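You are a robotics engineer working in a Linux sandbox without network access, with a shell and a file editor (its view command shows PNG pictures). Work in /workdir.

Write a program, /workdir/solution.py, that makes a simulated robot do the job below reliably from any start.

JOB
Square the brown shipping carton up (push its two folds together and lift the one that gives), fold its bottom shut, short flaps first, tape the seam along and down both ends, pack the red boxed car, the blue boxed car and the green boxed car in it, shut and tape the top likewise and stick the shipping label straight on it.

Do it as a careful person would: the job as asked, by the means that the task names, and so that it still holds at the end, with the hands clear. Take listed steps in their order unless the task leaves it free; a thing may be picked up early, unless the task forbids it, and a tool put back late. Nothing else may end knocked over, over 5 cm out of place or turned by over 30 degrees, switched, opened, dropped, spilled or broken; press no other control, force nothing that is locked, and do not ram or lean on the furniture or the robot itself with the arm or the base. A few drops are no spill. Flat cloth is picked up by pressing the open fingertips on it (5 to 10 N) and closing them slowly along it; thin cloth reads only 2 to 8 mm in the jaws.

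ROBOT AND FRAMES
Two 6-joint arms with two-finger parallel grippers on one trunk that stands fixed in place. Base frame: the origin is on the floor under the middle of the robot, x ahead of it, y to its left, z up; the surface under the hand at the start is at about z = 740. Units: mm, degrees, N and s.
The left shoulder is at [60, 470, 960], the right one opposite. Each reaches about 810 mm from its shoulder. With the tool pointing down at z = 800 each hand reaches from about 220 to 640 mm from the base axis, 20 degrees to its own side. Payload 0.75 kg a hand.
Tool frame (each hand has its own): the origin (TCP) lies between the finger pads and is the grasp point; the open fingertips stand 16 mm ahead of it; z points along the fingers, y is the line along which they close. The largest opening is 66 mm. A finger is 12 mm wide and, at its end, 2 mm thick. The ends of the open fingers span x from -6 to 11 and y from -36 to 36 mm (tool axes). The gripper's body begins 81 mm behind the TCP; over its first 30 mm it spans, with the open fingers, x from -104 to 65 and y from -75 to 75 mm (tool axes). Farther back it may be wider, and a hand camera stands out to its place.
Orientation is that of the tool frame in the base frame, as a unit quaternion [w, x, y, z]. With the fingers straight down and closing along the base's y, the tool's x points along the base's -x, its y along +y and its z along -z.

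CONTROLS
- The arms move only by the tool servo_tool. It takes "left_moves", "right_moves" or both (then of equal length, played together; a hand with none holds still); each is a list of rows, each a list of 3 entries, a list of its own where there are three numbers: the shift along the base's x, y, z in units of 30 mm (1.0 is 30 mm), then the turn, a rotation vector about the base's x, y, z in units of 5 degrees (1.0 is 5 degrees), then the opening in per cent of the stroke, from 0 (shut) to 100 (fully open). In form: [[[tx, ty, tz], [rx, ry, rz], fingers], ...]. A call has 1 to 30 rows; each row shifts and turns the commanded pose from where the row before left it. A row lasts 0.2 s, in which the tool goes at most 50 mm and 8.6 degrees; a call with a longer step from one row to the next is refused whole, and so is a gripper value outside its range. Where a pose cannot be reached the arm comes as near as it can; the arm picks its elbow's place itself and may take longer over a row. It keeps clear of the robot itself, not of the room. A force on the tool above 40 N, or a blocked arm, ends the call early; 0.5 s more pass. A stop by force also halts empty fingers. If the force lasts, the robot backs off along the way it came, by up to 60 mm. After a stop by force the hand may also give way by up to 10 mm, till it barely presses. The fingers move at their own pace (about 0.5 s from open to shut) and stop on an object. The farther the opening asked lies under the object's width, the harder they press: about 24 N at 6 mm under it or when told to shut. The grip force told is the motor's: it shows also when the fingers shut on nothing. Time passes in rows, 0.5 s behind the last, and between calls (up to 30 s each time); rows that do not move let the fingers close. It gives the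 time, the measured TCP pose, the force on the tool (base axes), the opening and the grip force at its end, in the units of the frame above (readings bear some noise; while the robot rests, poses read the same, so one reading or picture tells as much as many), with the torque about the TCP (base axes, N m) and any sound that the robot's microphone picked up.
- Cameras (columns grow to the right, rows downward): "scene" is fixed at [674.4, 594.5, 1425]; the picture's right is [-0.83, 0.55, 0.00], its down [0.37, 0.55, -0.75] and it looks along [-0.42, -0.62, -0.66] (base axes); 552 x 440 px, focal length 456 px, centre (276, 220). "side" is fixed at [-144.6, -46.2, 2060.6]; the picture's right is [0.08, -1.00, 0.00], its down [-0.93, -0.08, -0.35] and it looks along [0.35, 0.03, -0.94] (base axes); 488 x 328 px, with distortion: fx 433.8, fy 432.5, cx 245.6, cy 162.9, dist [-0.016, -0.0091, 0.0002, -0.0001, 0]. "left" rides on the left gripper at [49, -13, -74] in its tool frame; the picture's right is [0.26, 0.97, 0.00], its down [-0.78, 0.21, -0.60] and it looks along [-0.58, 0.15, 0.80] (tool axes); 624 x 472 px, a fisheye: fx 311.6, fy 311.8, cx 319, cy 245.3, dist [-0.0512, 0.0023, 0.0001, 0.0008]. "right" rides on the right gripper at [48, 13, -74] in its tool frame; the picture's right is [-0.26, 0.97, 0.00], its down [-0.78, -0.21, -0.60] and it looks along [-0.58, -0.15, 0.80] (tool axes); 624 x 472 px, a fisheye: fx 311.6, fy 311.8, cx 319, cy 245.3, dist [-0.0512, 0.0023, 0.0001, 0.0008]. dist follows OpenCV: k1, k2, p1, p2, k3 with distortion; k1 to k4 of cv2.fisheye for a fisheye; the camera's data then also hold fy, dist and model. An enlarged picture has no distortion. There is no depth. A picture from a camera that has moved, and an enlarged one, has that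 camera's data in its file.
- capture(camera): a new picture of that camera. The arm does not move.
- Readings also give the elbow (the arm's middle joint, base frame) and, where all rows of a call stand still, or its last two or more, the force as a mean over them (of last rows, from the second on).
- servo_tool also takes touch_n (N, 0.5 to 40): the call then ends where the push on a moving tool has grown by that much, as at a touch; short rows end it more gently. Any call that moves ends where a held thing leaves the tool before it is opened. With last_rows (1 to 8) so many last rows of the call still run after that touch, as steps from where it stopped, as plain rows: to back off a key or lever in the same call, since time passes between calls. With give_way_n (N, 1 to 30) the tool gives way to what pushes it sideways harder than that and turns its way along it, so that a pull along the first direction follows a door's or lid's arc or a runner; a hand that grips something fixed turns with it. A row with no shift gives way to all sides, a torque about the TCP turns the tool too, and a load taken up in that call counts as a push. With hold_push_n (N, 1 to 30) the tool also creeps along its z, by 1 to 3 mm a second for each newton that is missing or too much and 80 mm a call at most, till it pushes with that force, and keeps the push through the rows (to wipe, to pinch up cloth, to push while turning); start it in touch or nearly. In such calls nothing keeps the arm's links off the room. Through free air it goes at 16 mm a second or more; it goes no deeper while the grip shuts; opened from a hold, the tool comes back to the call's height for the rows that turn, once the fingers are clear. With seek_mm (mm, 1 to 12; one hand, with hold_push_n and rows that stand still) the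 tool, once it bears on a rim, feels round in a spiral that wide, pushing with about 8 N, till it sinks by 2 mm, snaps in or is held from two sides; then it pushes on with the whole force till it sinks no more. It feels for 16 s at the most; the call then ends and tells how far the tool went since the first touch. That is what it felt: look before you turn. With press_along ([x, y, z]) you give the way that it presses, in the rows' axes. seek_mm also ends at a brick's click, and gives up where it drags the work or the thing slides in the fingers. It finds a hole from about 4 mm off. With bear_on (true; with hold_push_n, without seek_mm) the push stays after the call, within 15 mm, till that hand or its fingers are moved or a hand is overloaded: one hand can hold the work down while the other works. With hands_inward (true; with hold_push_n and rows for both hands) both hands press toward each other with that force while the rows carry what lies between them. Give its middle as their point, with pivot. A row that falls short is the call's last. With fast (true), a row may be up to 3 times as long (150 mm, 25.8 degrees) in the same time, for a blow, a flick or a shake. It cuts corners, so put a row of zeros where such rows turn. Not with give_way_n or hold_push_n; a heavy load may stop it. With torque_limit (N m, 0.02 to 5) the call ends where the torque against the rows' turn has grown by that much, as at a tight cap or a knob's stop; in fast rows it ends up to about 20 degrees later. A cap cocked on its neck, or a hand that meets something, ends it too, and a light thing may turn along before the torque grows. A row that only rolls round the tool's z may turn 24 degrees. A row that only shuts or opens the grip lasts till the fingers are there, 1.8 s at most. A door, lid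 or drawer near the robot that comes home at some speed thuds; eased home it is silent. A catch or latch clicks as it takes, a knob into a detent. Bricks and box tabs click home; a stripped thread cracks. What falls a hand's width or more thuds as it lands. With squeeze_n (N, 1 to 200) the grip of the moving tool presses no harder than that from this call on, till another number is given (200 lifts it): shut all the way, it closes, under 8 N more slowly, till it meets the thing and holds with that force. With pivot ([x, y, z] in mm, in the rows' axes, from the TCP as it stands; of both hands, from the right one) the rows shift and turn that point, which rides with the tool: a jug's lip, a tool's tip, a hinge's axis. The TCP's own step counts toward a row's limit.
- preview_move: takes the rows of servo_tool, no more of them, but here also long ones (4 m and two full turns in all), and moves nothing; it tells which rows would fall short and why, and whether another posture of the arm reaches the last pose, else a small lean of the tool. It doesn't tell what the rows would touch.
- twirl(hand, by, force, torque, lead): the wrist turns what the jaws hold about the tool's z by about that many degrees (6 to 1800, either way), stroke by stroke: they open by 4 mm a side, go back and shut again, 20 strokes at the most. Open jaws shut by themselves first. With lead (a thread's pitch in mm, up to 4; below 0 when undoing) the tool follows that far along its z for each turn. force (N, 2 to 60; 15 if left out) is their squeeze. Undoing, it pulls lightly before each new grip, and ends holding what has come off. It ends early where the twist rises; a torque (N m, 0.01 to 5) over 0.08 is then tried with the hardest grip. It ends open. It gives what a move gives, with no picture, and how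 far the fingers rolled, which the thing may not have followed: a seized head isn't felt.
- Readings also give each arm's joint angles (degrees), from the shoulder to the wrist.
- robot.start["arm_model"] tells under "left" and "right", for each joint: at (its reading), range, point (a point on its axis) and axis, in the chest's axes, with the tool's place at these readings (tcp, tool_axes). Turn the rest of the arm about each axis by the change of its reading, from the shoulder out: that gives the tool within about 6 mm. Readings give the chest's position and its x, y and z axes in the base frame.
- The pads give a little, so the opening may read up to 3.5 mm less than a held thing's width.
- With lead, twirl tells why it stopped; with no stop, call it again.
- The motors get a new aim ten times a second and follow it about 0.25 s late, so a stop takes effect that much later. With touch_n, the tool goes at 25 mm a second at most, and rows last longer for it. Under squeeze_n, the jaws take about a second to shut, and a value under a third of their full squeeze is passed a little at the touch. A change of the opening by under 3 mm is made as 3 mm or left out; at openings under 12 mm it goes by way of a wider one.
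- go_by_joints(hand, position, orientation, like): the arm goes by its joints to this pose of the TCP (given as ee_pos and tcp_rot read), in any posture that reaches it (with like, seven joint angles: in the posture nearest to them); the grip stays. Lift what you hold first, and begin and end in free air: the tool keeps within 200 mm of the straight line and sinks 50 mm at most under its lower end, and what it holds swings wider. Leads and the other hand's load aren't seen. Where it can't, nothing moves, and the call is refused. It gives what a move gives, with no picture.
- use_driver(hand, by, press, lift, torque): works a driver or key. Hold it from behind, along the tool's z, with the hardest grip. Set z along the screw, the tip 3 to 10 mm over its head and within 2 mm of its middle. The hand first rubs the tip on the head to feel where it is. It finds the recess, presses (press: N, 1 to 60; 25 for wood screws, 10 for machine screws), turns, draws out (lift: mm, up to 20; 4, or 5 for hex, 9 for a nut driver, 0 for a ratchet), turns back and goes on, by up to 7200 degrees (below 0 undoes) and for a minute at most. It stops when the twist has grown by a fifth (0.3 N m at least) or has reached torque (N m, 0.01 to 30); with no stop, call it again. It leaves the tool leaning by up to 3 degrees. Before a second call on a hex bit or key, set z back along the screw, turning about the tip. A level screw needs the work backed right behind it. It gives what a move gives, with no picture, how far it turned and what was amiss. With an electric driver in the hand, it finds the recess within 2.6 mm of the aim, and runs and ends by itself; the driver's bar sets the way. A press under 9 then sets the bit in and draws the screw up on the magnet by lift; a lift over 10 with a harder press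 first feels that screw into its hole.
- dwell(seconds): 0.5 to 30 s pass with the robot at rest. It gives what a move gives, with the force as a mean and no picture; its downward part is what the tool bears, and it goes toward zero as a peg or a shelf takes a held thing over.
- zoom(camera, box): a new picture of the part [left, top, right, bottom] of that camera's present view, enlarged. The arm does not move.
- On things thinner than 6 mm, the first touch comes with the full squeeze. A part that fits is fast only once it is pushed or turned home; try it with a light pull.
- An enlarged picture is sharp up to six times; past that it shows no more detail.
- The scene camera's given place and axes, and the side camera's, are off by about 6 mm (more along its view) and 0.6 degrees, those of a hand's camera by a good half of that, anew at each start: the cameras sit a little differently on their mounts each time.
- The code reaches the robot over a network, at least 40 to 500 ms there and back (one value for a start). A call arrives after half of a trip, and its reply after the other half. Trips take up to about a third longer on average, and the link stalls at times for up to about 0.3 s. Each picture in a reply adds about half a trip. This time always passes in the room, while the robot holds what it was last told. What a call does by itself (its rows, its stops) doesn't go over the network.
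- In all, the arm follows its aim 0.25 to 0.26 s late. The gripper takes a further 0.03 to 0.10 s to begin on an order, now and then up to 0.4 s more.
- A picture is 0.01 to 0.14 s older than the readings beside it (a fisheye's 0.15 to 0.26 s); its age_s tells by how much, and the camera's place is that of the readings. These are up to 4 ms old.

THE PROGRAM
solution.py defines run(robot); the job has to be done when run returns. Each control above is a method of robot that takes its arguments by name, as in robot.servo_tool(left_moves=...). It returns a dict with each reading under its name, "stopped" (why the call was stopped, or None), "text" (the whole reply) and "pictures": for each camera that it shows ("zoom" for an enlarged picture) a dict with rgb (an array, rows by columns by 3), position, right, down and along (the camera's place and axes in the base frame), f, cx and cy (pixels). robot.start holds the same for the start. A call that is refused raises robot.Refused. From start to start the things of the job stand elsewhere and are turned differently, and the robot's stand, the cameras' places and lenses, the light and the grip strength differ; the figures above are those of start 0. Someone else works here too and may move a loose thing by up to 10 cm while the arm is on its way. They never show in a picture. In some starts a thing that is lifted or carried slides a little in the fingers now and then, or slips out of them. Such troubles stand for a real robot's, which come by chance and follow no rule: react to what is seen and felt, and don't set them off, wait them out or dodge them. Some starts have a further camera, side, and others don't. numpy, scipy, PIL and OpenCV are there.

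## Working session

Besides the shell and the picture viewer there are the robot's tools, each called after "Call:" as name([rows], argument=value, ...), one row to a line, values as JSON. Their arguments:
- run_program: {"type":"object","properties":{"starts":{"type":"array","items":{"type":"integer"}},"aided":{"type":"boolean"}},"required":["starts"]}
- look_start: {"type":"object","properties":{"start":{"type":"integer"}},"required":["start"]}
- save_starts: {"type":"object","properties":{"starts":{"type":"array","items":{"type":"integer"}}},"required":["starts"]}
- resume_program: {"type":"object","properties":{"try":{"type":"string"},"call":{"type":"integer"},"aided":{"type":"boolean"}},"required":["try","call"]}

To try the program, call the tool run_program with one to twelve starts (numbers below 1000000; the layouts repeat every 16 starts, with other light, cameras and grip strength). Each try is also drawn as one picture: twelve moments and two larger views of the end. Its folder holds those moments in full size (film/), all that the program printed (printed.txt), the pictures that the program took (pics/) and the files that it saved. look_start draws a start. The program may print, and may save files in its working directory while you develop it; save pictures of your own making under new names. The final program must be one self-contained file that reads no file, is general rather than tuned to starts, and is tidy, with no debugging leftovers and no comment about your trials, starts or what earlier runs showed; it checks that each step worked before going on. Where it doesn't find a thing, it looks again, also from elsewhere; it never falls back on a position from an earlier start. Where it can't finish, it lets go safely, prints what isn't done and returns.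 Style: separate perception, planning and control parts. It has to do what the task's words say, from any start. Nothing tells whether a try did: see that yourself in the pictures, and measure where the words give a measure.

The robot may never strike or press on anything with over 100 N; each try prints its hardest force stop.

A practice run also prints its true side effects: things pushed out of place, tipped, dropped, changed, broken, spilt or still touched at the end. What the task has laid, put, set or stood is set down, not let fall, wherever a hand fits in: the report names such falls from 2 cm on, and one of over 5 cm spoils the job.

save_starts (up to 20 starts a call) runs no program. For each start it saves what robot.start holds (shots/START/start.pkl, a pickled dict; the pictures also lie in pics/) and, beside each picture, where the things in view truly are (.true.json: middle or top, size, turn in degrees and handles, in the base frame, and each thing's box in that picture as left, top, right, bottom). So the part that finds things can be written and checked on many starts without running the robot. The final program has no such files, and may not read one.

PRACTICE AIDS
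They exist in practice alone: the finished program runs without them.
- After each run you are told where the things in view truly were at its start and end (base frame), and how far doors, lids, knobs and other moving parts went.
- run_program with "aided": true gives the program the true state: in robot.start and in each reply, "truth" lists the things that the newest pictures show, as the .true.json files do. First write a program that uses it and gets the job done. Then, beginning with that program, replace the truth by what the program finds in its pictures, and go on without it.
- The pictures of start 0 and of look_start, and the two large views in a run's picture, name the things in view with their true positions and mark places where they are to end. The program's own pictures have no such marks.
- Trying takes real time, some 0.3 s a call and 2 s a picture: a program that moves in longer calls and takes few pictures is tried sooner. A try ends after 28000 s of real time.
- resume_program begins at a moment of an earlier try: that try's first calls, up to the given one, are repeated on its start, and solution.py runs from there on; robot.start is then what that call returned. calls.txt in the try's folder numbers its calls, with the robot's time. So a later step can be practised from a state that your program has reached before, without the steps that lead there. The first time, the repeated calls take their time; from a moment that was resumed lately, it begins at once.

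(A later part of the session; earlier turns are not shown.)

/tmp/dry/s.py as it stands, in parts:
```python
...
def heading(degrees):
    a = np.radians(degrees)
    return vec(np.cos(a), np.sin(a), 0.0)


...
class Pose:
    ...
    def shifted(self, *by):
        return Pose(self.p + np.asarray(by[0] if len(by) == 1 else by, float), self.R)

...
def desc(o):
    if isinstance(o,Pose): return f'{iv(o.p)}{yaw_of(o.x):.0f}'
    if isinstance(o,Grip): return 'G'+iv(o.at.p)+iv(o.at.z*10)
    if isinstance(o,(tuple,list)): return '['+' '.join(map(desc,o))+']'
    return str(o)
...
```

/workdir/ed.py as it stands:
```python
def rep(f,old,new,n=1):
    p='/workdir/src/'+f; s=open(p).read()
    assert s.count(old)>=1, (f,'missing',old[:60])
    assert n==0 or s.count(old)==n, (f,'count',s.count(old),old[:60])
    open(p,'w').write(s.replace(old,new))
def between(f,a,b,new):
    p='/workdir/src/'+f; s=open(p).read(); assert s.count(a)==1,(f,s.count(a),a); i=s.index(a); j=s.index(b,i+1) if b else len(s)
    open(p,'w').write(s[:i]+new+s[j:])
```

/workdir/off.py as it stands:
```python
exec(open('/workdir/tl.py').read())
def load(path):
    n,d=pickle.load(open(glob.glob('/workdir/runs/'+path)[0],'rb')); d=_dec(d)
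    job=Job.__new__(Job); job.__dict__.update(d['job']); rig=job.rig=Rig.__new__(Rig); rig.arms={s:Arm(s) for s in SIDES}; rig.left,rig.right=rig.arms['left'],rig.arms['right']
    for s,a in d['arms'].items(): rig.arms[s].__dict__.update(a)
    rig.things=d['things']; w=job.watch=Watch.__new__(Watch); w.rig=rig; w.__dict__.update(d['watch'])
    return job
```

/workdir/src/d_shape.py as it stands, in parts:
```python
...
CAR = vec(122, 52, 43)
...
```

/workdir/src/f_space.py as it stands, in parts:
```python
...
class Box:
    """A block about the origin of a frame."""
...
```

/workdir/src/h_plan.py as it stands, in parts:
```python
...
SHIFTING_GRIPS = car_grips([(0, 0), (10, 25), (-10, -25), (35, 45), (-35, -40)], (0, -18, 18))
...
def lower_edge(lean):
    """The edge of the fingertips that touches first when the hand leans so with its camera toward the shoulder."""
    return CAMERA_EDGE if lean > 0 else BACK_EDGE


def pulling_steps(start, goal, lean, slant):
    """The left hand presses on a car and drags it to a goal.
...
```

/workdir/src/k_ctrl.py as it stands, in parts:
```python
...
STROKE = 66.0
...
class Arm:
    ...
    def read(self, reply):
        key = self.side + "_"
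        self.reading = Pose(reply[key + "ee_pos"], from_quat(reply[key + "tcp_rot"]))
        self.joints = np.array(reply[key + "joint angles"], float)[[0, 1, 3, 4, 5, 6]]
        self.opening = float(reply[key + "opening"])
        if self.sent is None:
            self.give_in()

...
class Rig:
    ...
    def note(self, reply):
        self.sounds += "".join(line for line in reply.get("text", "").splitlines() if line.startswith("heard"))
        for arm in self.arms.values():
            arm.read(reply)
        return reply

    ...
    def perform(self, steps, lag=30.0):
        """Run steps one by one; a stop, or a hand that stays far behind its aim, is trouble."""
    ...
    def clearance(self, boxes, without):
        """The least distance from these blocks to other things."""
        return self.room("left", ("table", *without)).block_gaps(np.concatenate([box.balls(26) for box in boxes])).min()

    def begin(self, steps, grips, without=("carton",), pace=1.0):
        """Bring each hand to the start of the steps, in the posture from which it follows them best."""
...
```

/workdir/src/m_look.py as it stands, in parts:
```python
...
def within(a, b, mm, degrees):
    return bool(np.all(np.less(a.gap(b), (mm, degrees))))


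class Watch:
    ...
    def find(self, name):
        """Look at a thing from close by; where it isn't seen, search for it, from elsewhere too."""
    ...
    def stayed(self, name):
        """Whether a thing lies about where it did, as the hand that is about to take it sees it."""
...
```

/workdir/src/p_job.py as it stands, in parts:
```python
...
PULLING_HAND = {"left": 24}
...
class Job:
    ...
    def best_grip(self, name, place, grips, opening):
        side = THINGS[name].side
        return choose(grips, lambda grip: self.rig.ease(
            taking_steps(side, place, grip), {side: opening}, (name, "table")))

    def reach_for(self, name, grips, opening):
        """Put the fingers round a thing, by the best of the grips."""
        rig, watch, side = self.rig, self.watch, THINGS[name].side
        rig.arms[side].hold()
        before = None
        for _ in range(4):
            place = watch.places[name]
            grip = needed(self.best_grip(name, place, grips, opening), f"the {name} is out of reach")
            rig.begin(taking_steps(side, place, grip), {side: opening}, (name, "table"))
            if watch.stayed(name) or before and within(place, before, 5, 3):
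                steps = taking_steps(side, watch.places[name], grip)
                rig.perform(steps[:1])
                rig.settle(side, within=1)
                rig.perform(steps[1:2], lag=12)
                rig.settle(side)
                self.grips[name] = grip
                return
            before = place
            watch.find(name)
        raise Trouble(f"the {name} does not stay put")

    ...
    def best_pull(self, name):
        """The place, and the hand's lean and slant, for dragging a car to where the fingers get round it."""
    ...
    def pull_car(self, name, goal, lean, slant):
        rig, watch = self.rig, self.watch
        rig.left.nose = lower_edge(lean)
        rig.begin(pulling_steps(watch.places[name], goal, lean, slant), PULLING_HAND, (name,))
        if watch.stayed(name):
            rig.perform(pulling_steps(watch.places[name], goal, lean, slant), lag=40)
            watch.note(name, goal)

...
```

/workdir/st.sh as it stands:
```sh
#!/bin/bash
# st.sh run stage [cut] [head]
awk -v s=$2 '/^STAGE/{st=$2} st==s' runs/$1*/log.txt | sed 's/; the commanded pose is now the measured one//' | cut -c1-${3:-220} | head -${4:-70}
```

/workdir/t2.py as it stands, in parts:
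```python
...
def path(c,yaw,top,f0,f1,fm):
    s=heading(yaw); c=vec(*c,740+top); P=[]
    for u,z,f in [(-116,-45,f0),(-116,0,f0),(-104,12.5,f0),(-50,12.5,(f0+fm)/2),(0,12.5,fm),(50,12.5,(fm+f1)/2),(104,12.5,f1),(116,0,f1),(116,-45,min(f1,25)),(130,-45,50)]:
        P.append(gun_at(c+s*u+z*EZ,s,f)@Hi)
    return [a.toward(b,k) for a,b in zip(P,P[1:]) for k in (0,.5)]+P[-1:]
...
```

```bash
cd /workdir && ./st.sh 139_start123 9 170 120 | grep -v "spot\|vote\|on_end" | head -90; sed -n '/def best_pull/,/def stow_car/p' src/p_job.py
```

```text
STAGE 9 packing the green car call 439 clock 959.6 cpu 81
  chose best_place (403,-19,848)6 20
  fit find green 0442l (693,198,762)12 d [-0.4  0.9  0.3] a0.91 err(0,1,0) -0 tilt0
  chose best_grip None -inf
  rated best_grip G(-33,0,19)(-5,0,-9) -inf
  rated best_grip G(33,0,19)(5,0,-9) -inf
  fit stayed green 0446l (760,208,762)13 d [67.2 10.3  0.8] a0.47 err(-4,-1,0) 1 tilt0
  fit find green 0448l (765,209,762)12 d [72.2 10.8  0.1] a0.60 err(1,0,0) -0 tilt0
  fit find green 0448l,0450l (764,209,762)12 d [-0.7 -0.1 -0.3] a0.75 err(1,0,0) -0 tilt0
  chose best_grip None -inf
  rated best_grip G(-3,0,20)(0,0,-10) -inf
  rated best_grip G(3,0,20)(0,0,-10) -inf
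  TROUBLE 450 the green car is out of reach @ pack:2724 pack_car:2824 bring_car:2808 take_car:2736 reach_for:2256 needed:2150
  chose best_place (403,-19,848)6 20
  fit find green 0462l (763,209,762)12 d [-1.1  0.1  0.5] a0.64 err(0,0,0) 0 tilt0
  chose best_grip None -inf
  rated best_grip G(-33,0,19)(-5,0,-9) -inf
  rated best_grip G(33,0,19)(5,0,-9) -inf
  chose best_grip None -inf
  rated best_grip G(-3,0,20)(0,0,-10) -inf
  rated best_grip G(3,0,20)(0,0,-10) -inf
  chose best_pull [(733,261,762)12 42 0] 11
  fit stayed green 0465l (754,208,762)12 d [-9.  -1.2 -0.7] a0.41 err(-9,-1,0) -1 tilt0
  fit find green 0467l (764,210,762)12 d [0.7 1.  0. ] a0.90 err(0,1,0) 0 tilt0
  chose best_grip None -inf
  rated best_grip G(-33,0,19)(-5,0,-9) -inf
  rated best_grip G(33,0,19)(5,0,-9) -inf
  chose best_grip None -inf
  rated best_grip G(-3,0,20)(0,0,-10) -inf
  rated best_grip G(3,0,20)(0,0,-10) -inf
  chose best_pull [(734,262,762)12 42 0] 11
  fit stayed green 0472l (754,208,762)11 d [-9.9 -2.2 -0.9] a0.40 err(-9,-1,0) -1 tilt0
  fit find green 0474l (763,210,762)13 d [-0.8 -0.1  0.1] a0.84 err(0,1,0) 0 tilt0
  chose best_grip None -inf
  rated best_grip G(-33,0,19)(-5,0,-9) -inf
  rated best_grip G(33,0,19)(5,0,-9) -inf
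  chose best_grip None -inf
  rated best_grip G(-3,0,20)(0,0,-10) -inf
  rated best_grip G(3,0,20)(0,0,-10) -inf
  chose best_pull [(733,262,762)13 42 0] 12
  fit stayed green 0479l (754,208,762)11 d [-9.5 -1.9 -1. ] a0.40 err(-10,-1,0) -1 tilt0
  chose best_grip None -inf
  rated best_grip G(-33,0,19)(-5,0,-9) -inf
  rated best_grip G(33,0,19)(5,0,-9) -inf
  TROUBLE 479 the green car is out of reach @ pack:2724 pack_car:2825 take_car:2736 reach_for:2256 needed:2150
  chose best_place (403,-19,848)6 20
  fit find green 0491l (763,209,762)12 d [ 0.1 -0.8 -0.5] a0.75 err(0,0,0) -0 tilt0
  chose best_grip None -inf
  rated best_grip G(-33,0,19)(-5,0,-9) -inf
  rated best_grip G(33,0,19)(5,0,-9) -inf
  chose best_grip None -inf
  rated best_grip G(-3,0,20)(0,0,-10) -inf
  rated best_grip G(3,0,20)(0,0,-10) -inf
  chose best_pull [(733,261,762)12 42 0] 12
  fit stayed green 0494l (754,208,762)12 d [-9.4 -1.  -0.3] a0.40 err(-10,-1,0) -1 tilt0
  fit find green 0496l (763,210,762)12 d [0.  1.1 0.5] a0.87 err(0,1,0) 0 tilt0
  chose best_grip None -inf
  rated best_grip G(-33,0,19)(-5,0,-9) -inf
  rated best_grip G(33,0,19)(5,0,-9) -inf
  chose best_grip None -inf
  rated best_grip G(-3,0,20)(0,0,-10) -inf
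  rated best_grip G(3,0,20)(0,0,-10) -inf
  chose best_pull [(733,262,762)12 42 0] 12
  fit stayed green 0499l (753,208,762)12 d [-10.1  -2.3  -0.9] a0.40 err(-10,-1,0) -1 tilt0
  fit find green 0501l (763,210,762)12 d [-0.2 -0.  -0.1] a0.87 err(0,1,0) 0 tilt0
  chose best_grip None -inf
  rated best_grip G(-33,0,19)(-5,0,-9) -inf
  rated best_grip G(33,0,19)(5,0,-9) -inf
  chose best_grip None -inf
  rated best_grip G(-3,0,20)(0,0,-10) -inf
  rated best_grip G(3,0,20)(0,0,-10) -inf
  chose best_pull [(733,262,762)12 42 0] 12
  fit stayed green 0506l (753,208,762)12 d [-10.4  -2.2  -0.8] a0.41 err(-11,-1,0) -1 tilt0
  chose best_grip None -inf
  rated best_grip G(-33,0,19)(-5,0,-9) -inf
  rated best_grip G(33,0,19)(5,0,-9) -inf
  TROUBLE 506 the green car is out of reach @ pack:2724 pack_car:2825 take_car:2736 reach_for:2256 needed:2150
  chose best_place (403,-19,848)6 20
  fit find green 0518l (763,209,762)12 d [ 0.2 -1.1 -0.5] a0.74 err(0,0,0) -0 tilt0
  chose best_grip None -inf
  rated best_grip G(-33,0,19)(-5,0,-9) -inf
  rated best_grip G(33,0,19)(5,0,-9) -inf
  chose best_grip None -inf
  rated best_grip G(-3,0,20)(0,0,-10) -inf
  rated best_grip G(3,0,20)(0,0,-10) -inf
  chose best_pull [(733,261,762)12 42 0] 12
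  fit stayed green 0521l (753,209,762)12 d [-10.   -0.1  -0.3] a0.38 err(-10,0,0) -1 tilt0
  fit find green 0523l (764,210,762)12 d [0.2 1.1 0.5] a0.88 err(0,1,0) 0 tilt0
  chose best_grip None -inf
  rated best_grip G(-33,0,19)(-5,0,-9) -inf
    def best_pull(self, name):
        """The place, and the hand's lean and slant, for dragging a car to where the fingers get round it."""
        rig, here = self.rig, self.watch.places[name]

        def rate(way):
            yield 8 + rig.clearance([Box(frame, CAR) for frame in between(here, way[0], 4)[1:]], (name,))
            yield from rig.ease(pulling_steps(here, *way), PULLING_HAND, (name,))
            yield self.best_grip(name, way[0], SHIFTING_GRIPS, STROKE)[1]

        ways = [((here.shifted(mm * heading(bearing)), *pull), mm / 25 + cost)
                for mm in (60, 100, 140) for bearing in range(0, 360, 30) for pull, cost in PULLS]
        return choose(ways, rate, 12)

    def pull_car(self, name, goal, lean, slant):
        rig, watch = self.rig, self.watch
        rig.left.nose = lower_edge(lean)
        rig.begin(pulling_steps(watch.places[name], goal, lean, slant), PULLING_HAND, (name,))
        if watch.stayed(name):
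            rig.perform(pulling_steps(watch.places[name], goal, lean, slant), lag=40)
            watch.note(name, goal)

    def bring_car(self, name):
        """Bring a car that is awkward to take to a better place, by lifting or by dragging, whichever has more room."""
        lifting = self.best_grip(name, self.watch.places[name], SHIFTING_GRIPS, STROKE)[1]
        way, pulling = self.best_pull(name) if lifting < 4 else (None, lifting)
        if pulling > lifting:
            self.pull_car(name, *way)
        else:
            self.take_car(name, SHIFTING_GRIPS)
            self.lay_car_down(name)

    def pack_car(self, name):
        rig, watch, number = self.rig, self.watch, list(CARS).index(name)

        def rate(rim):
            for later in range(number, 3):
                steps = packing_steps(watch.carton._replace(rim=rim), CAR, later, PACKING_GRIPS[0][0].level.inv())
                yield from rig.ease(steps, {"left": STROKE}, ("carton", "table"))

        self.station_carton(PACKING_STATIONS, rate)
        rig.park("right")
        for _ in range(3):
            if self.best_grip(name, watch.find(name), PACKING_GRIPS, STROKE)[1] >= 3:
                break
            self.bring_car(name)
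        self.take_car(name, PACKING_GRIPS)
        self.stow_car(name, number)

    def stow_car(self, name, number):
```

```bash
cd /workdir && cat > /tmp/e.py <<'E'
import sys; sys.path.insert(0,'/workdir')
from ed import *
between('p_job.py','    def pull_car(self','    def bring_car','''    def pull_car(self, name, goal, lean, slant):
        rig, watch, here = self.rig, self.watch, self.watch.places[name]
        steps = pulling_steps(here, goal, lean, slant)
        rig.left.nose = lower_edge(lean)
        rig.begin(steps, PULLING_HAND, (name,))
        if watch.stayed(name) or within(watch.find(name), here, 5, 3):
            rig.begin(steps, PULLING_HAND, (name,))
            rig.perform(steps, lag=40)
            watch.note(name, goal)

''')
rep('p_job.py','''        for _ in range(3):
            if self.best_grip(name, watch.find(name)''','''        for _ in range(4):
            if self.best_grip(name, watch.find(name)''')
E
python3 /tmp/e.py; cat > t17.py <<'E'
exec(open('/workdir/off.py').read())
for run,k,name in (('139_start123',9,'green car'),('137_start113',8,'blue car'),('139_start122',9,'green car'),('139_start121',9,'green car'),('137_start114',7,'red car'),('137_start114',8,'blue car')):
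    job=load(f'{run}/stage{k}.pkl'); rig=job.rig; w=job.watch; p0=w.places[name]; print(run,name,desc(p0),'leaflet',desc(w.places['leaflet']))
    for b in (-60,-25,10,45,80,120):
        here=p0.shifted(100*heading(b)); w.note(name,here)
        if rig.clearance([Box(here,CAR)],(name,'leaflet foot'))<-3: print('  ',b,'blocked'); continue
        s=job.best_grip(name,here,SHIFTING_GRIPS,STROKE)[1]; way,r=job.best_pull(name) if s<4 else (None,0)
        print('  ',b,desc(here),'shift %.0f'%s,desc(way),'%.0f'%r,flush=True)
E
timeout 560 python3 t17.py
```

```text
139_start123 green car (693,197,762)12 leaflet (682,-111,740)-89
   -60 blocked
   -25 (784,155,762)12 shift -inf None -inf
   10 (792,215,762)12 shift -inf [(792,275,762)12 51 0] 6
   45 (764,268,762)12 shift 10 None 0
   80 (711,296,762)12 shift 20 None 0
   120 (643,284,762)12 shift 20 None 0
137_start113 blue car (656,244,762)162 leaflet (784,82,740)-91
   -60 (706,157,762)162 shift 20 None 0
   -25 blocked
   10 blocked
   45 (727,315,762)162 shift 9 None 0
   80 (674,343,762)162 shift 20 None 0
   120 blocked
139_start122 green car (653,256,762)37 leaflet (668,-54,740)-88
   -60 blocked
   -25 (743,214,762)37 shift -inf [(691,244,762)37 60 -22] 12
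   10 (751,274,762)37 shift -inf [(699,304,762)37 42 0] 12
   45 (723,327,762)37 shift 9 None 0
   80 (670,355,762)37 shift 20 None 0
   120 (603,343,762)37 shift 20 None 0
139_start121 green car (594,349,762)51 leaflet (741,90,740)-91
   -60 (644,262,762)51 shift 2 [(674,314,762)51 15 0] 12
   -25 (685,306,762)51 shift 9 None 0
   10 (693,366,762)51 shift 10 None 0
   45 (665,419,762)51 shift 20 None 0
   80 (612,447,762)51 shift 20 None 0
   120 (544,435,762)51 shift 20 None 0
137_start114 red car (269,435,762)66 leaflet (676,179,740)-94
   -60 (319,349,762)66 shift 20 None 0
   -25 blocked
   10 blocked
   45 (340,506,762)66 shift 20 None 0
   80 (286,534,762)66 shift 20 None 0
   120 (219,522,762)66 shift 7 None 0
137_start114 blue car (569,399,762)72 leaflet (676,179,740)-94
   -60 (619,313,762)72 shift 15 None 0
   -25 blocked
   10 (668,417,762)72 shift 6 None 0
   45 (640,470,762)72 shift 20 None 0
   80 (586,498,762)72 shift 20 None 0
   120 (519,486,762)72 shift 20 None 0
```

```bash
cd /workdir && ./st.sh 139_start122 2 210 40 | grep -v "CK\|rated" | head -24; echo; ./st.sh 139_start121 2 210 60 | grep -B5 -A4 "! 158"; sed -n '/def square_up/,/def rate_standing/p;/def push_folds/,/def stand_up/p' src/p_job.py
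```

```text
STAGE 2 squaring the carton up call 71 clock 164.1 cpu 29
  chose drag_flat_carton (385,-20,749)-98 2
  fit carton_stayed card 0077l,0078r (320,-10,746)-89 d [-0.6  0.9  1. ] a0.84 
   do drag_flat_carton 2403 #88 (-1,-1,0)/(1,0,1) (-1,0,-2)/(-1,1,-2) (-1,0,-2)/(-1,1,-2) (-3,0,-2)/(0,1,-2) (-3,-1,-1)/(0,0,-3) (-3,-2,-2)/(1,-2,-3) (-4,-2,-1)/(1,-2,-3) (-3,-3,0)/(1,-2,-3) (1,1,-1)/(-1,-3,-4)
  carton 0090l,0092r (332,-6,746)-98 d (0,6,0) (0,0,0,0) skew88 a0.82 | lw=2 err(-17,-69) 1
  chose drag_flat_carton (386,-16,749)-99 3
  fit carton_stayed card 0097l,0098r (332,-7,746)-98 d [-1.3  1.3  0.8] a0.45 
  chose push_folds (396,55,740)-99 3
   do push_folds 2417 #100 (0,-1,1)/(1,0,1) (1,0,-1)/(1,0,0)
   do push_folds 2419 #105 (1,-2,1)/(0,0,-1) (1,-2,1)/(-1,0,-1)
   do push_folds 2425 #106 (0,-1,-1)/(-1,-2,-1)
   do push_folds 2428 #115 (-5,-6,-1)/(-1,1,2) (-3,1,-2)/(-4,-1,0) (-2,1,-1)/(-2,-1,0) (0,1,-1)/(-3,3,2) (-1,0,-1)/(-5,8,4) (-3,-4,-1)/(-6,13,4)
   do push_folds 2434 #122 (-3,-4,-1)/(-6,12,4) (-3,-4,-1)/(-3,2,1) (-2,-3,-2)/(-1,-2,0) (1,-1,-2)/(1,-3,-1) (-2,1,-2)/(1,-2,-1) (-2,0,-1)/(1,1,1) (0,3,-1)/(0,1,0)
  TROUBLE 122 its folds do not give @ _run_code:88 <module>:74 run:3140 square_up:2340 push_folds:2435
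  carton 0126l,0128r (330,-5,746)-98 d (-3,4,0) (0,0,0,0) skew88 a0.84 | lw=2 err(-17,-67) 1
  chose drag_flat_carton (384,-17,749)-99 4
  fit carton_stayed card 0132l,0133r (329,-8,746)-98 d [-1.5  1.2  0.8] a0.42 
  chose push_folds (394,55,740)-99 4
   do push_folds 2417 #135 (-1,1,0)/(-1,0,1) (1,1,0)/(-1,0,1)
   do push_folds 2419 #138 (0,0,-1)/(0,0,-1) (1,-1,1)/(0,0,-1)
   do push_folds 2425 #139 (-2,0,-1)/(1,1,3)
   do push_folds 2428 #148 (-2,-6,0)/(0,0,-1) (-1,-2,-1)/(-4,-3,-3) (2,1,-1)/(-2,0,-1) (3,2,-1)/(-3,1,-1) (3,2,-1)/(-3,1,-2) (2,1,0)/(-1,1,-2)
   do push_folds 2437 #152 (2,0,0)/(-1,1,-2) (-1,-1,-1)/(-3,0,-2) (0,-1,-1)/(0,1,-2) (0,-1,-1)/(0,1,-3)
   do push_folds 2439 #157 (-1,-1,-1)/(0,-2,-3) (-2,-2,-1)/(-1,1,-1) (1,-1,1)/(0,0,1) (2,-1,2)/(2,3,1)

  fit carton_stayed card 0146l (332,11,793)-72 d [ 5.   1.5 -0.9] a0.72 
   do stand_up 2447 #151 (0,0,1) (1,0,0) (1,-1,2) (2,0,1) (2,0,3)
   do stand_up 2449 #152 (2,0,-1)
   grip left 0 2.4 24.1N
   do stand_up 2453 #157 (1,0,4) (1,0,2) (0,-2,0) (-6,-1,-17)
    ! 158 servo_tool  ["left hand out of reach, approached as far as the arm can: row 1 (row 1: the arm can't take that pose from this posture; short by 0.0 mm and 3.0 degrees)"]
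   grip left 40 39.5 0.0N
   do stand_up 2455 #159 (1,1,1)
  carton 0161l,0163r (353,3,920)-91 d (-2,-7,0) (0,0,0,0) skew44 a0.83 | bbf=1.4 lw=46.8 err(-21,-49) -0
  CK call 164
    def square_up(self):
        """Open the flat carton, stand it up and bend it square; each look tells what is still to do."""
        watch = self.watch
        for _ in range(14):
            tube = watch.carton
            try:
                if tube.rim.z[2] > 0.9:
                    self.bend_square()
                elif tube.skew < 55 and self.best_raising(tube)[1] > 0:
                    self.stand_up()
                elif tube.skew < 81 or not self.drag_flat_carton():
                    self.push_folds()
            except Trouble:
                self.get_clear()
            watch.see_carton()
            if watch.carton.rim.z[2] > 0.9 and abs(watch.carton.skew) < 5:
                watch.square = True
                return
            if tube.rim.z[2] > 0.9 and abs(watch.carton.skew) < 20:
                self.springback += watch.carton.skew * np.sign(tube.skew)
        raise Trouble("it does not stand square")

    def rate_standing(self, tube, rim):
    def push_folds(self):
        """Push the lying carton's folds together and lift the one that gives; it springs back to half open.

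        A fingertip that is too high rides over its fold, and one that is too low lifts the whole carton."""
        rig, watch = self.rig, self.watch
        steps = self.at_carton(lambda tube: feeling_steps(lowest_wall(tube)), THREE_POINTS, CAMERA_EDGE)
        flat, angle = lowest_wall(watch.carton), 90 - watch.carton.skew
        standing = self.best_standing(lying_tube(flat, 90 - SPRINGBACK))
        places = stations((410, 440), (0, 50, 100), (-92, -82), 0, flat)
        place = needed(choose([(place, 10 + cost) for place, cost in places] + [(flat, 0)],
                              lambda place: self.rate_opening(flat, angle, place, standing), 8))
        rig.perform(steps[:2])
        rig.settle(*SIDES, within=1)
        rig.perform(steps[2:])
        lifts = {side: -arm.lag()[2] for side, arm in rig.arms.items()}
        if max(lifts.values()) > 6.5:
            raise Trouble("a hand came down on it")
        lifts["right"] += np.clip(self.fold_lift, -1, 2)
        giving, opening = (lifted(steps, lifts) for steps in opening_steps(flat, angle, place))
        rig.perform(giving[:1])
        rig.settle(*SIDES, within=0.6)
        try:
            rig.perform(giving[1:], lag=22)
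        except Trouble:
            self.fold_lift -= 1
            raise
        if (rig.left.lag() - rig.right.lag()) @ unit(rig.right.tip - rig.left.tip) > 9:
            self.fold_lift += 0.7
            rig.perform(giving[::-1])
            raise Trouble("its folds do not give")
        watch.expect(lying_tube(place, 90 - SPRINGBACK))
        rig.perform(opening[:4])
        rig.dwell(30)
        rig.perform(opening[4:])

    def stand_up(self):
```

```bash
cd /workdir && mkdir -p old/v139 && cp src/*.py old/v139/ && cat src/[a-z]_*.py > solution.py && python3 - <<'E'
import ast,re,collections
s=open('/workdir/solution.py').read(); t=ast.parse(s); L=s.split('\n')
print(len(L),'lines; long:',[i+1 for i,l in enumerate(L) if len(l)>120])
words=collections.Counter(re.findall(r'[A-Za-z_]\w*',s)); names=set()
for n in ast.walk(t):
    if isinstance(n,(ast.FunctionDef,ast.ClassDef)): names.add(n.name)
    if isinstance(n,ast.Name) and isinstance(n.ctx,ast.Store): names.add(n.id)
    if isinstance(n,ast.Attribute) and isinstance(n.ctx,ast.Store): names.add(n.attr)
    if isinstance(n,ast.alias): names.add((n.asname or n.name).split('.')[0])
print('once:',sorted(n for n in names if words[n]==1))
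for f in ast.walk(t):
    if isinstance(f,ast.FunctionDef):
        st={n.id for n in ast.walk(f) if isinstance(n,ast.Name) and isinstance(n.ctx,ast.Store)}|{a.arg for a in f.args.args}
        ld={n.id for n in ast.walk(f) if isinstance(n,ast.Name) and isinstance(n.ctx,ast.Load)}
        u=st-ld-{'_','self'}
        if u: print('unused in',f.name,u)
print([ (i+1,l.strip()[:90]) for i,l in enumerate(L) if re.search(r'truth|open\(|pickle|\blog\(|print\(|trial|start \d|\btry \d|debug|TODO|earlier',l)])
print('\n'.join(l for l in L if l.lstrip().startswith('#')))
E
head -14 solution.py
```

```text
2956 lines; long: []
once: ['__matmul__']
[(353, 'return np.log((rgb[..., ::2] + 8) / (rgb[..., 1:2] + 8))'), (813, 'trial = np.where(np.arange(4) == number, angle, flaps)'), (814, 'return support(views, carton_shape(depth, trial, 0), rim) - 8 * abs(angle - expected.flaps'), (2949, 'print(f"Gave up {name}: {trouble}. Not done: " + "; ".join(name for name, _ in stages[numb'), (2953, 'print(f"The hands are not clear: {further}")'), (2955, 'print("The carton is packed, taped and labelled.")')]
# ---------------------------------------------------------------- geometry
# ---------------------------------------------------------------- arm kinematics
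# ---------------------------------------------------------------- camera model
# ---------------------------------------------------------------- perception: colours and edges
# Each stuff's tint against the table's: its direction, the strengths at which it begins and is sure, its scatter.
# ---------------------------------------------------------------- perception: the flat carton
# ---------------------------------------------------------------- perception: fitting shapes to pictures
#
# A shape is a list of parts, painted in turn; a part is a set of flat faces of one stuff.
# ---------------------------------------------------------------- perception: the things' shapes
# The gun's frame lies on the outer face of its side plate, x along the handle toward the roller and z along the roller.
# The label's y points from its free end into the feeder.
# The leaflet's frame lies in the middle of its board's foot, y away from the robot.
# ---------------------------------------------------------------- perception: the standing carton
#
# The rim is a frame in the middle of the open end, level with the long flaps' creases, x along the seam.
# Flaps are counted round from the one at +x; a flap's angle is 0 upright and 90 shut.
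# ---------------------------------------------------------------- planning: room and routes
# ---------------------------------------------------------------- planning: postures
# ---------------------------------------------------------------- planning: steps and obstacles
# A step: where each hand goes, the force with which it then pushes, and the speed.
# A grip: the tool before a thing, at it, and once the pads have set the thing square to them; all in the thing's frame.
# ---------------------------------------------------------------- planning: squaring
# The walls' angle, the force along the diagonal, and the left hand's lean.
# How far folded card springs back (degrees), and the moment at which the four folds yield (N mm).
# ---------------------------------------------------------------- planning: flaps
# ---------------------------------------------------------------- planning: turning the carton over
#
# The body is a frame in the middle between the walls, x along the seam and z toward the end that is still open.
# ---------------------------------------------------------------- planning: taping
# Once lifted, the gun's nose sinks between the pads.
# ---------------------------------------------------------------- planning: packing
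#
# A car's frame lies in the middle of its box, x along it. The hand takes it by one end and leans over the other,
# which keeps the hand's body between the flaps.
# ---------------------------------------------------------------- planning: the label
# ---------------------------------------------------------------- control
# ---------------------------------------------------------------- looking: what stands where
# ---------------------------------------------------------------- the job
# Two fingertips on one side and one on the other all bear, however the hands are aligned.
    # ------------------------------------------------------------ what the stages share
    # ------------------------------------------------------------ squaring
    # ------------------------------------------------------------ folding
    # ------------------------------------------------------------ taping
    # ------------------------------------------------------------ turning over
    # ------------------------------------------------------------ packing
    # ------------------------------------------------------------ the label
from collections import namedtuple
from copy import copy
from functools import partial
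from itertools import product

import numpy as np
import cv2
from scipy.spatial.transform import Rotation
from scipy.optimize import least_squares, minimize
from scipy.spatial.distance import cdist
from scipy import ndimage

# ---------------------------------------------------------------- geometry
```

```bash
cd /workdir && sed -i 's/\btrial\b/posed/g' src/d_shape.py && grep -n -B3 -A3 "posed" src/d_shape.py && cat > /tmp/e.py <<'E'
import sys; sys.path.insert(0,'/workdir')
from ed import *
rep('a_geom.py','from collections import namedtuple\n','''"""Sets up a shipping carton, tapes its bottom, packs three boxed cars, tapes its top and labels it.

Geometry, kinematics and the camera model come first. Perception fits the things' shapes to pictures. Planning
turns their poses into steps for the hands and finds room for the arms. Control (Arm, Rig) drives the soft arms
along such steps. Watch keeps track of the things, and Job does the stages in turn and checks each one.

Lengths are in mm, angles in degrees and forces in N; poses are in the base frame unless told otherwise.
"""
from collections import namedtuple
''')
rep('a_geom.py','''import numpy as np
import cv2
from scipy.spatial.transform import Rotation
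from scipy.optimize import least_squares, minimize
from scipy.spatial.distance import cdist
from scipy import ndimage
''','''import cv2
import numpy as np
from scipy import ndimage
from scipy.optimize import least_squares, minimize
from scipy.spatial.distance import cdist
from scipy.spatial.transform import Rotation
''')
E
python3 /tmp/e.py && cat src/[a-z]_*.py > solution.py && python3 -c "import solution" && md5sum solution.py && awk 'length>120' solution.py | wc -l
```

```text
275-    rim = fit_on_table(views, carton_shape(depth, flaps, 0), expected.rim, (25, 25, 8)).frame
276-    for number in (1, 3, 0, 2):
277-        def merit(angle):
278:            posed = np.where(np.arange(4) == number, angle, flaps)
279:            return support(views, carton_shape(depth, posed, 0), rim) - 8 * abs(angle - expected.flaps[number])
280-
281-        flaps[number] = max([flaps[number], -35, -18, 0, 18, 36, 54, 72, 90], key=merit)
282-
455f7e27bf56be05a05e4fb9c585527c  solution.py
0
```

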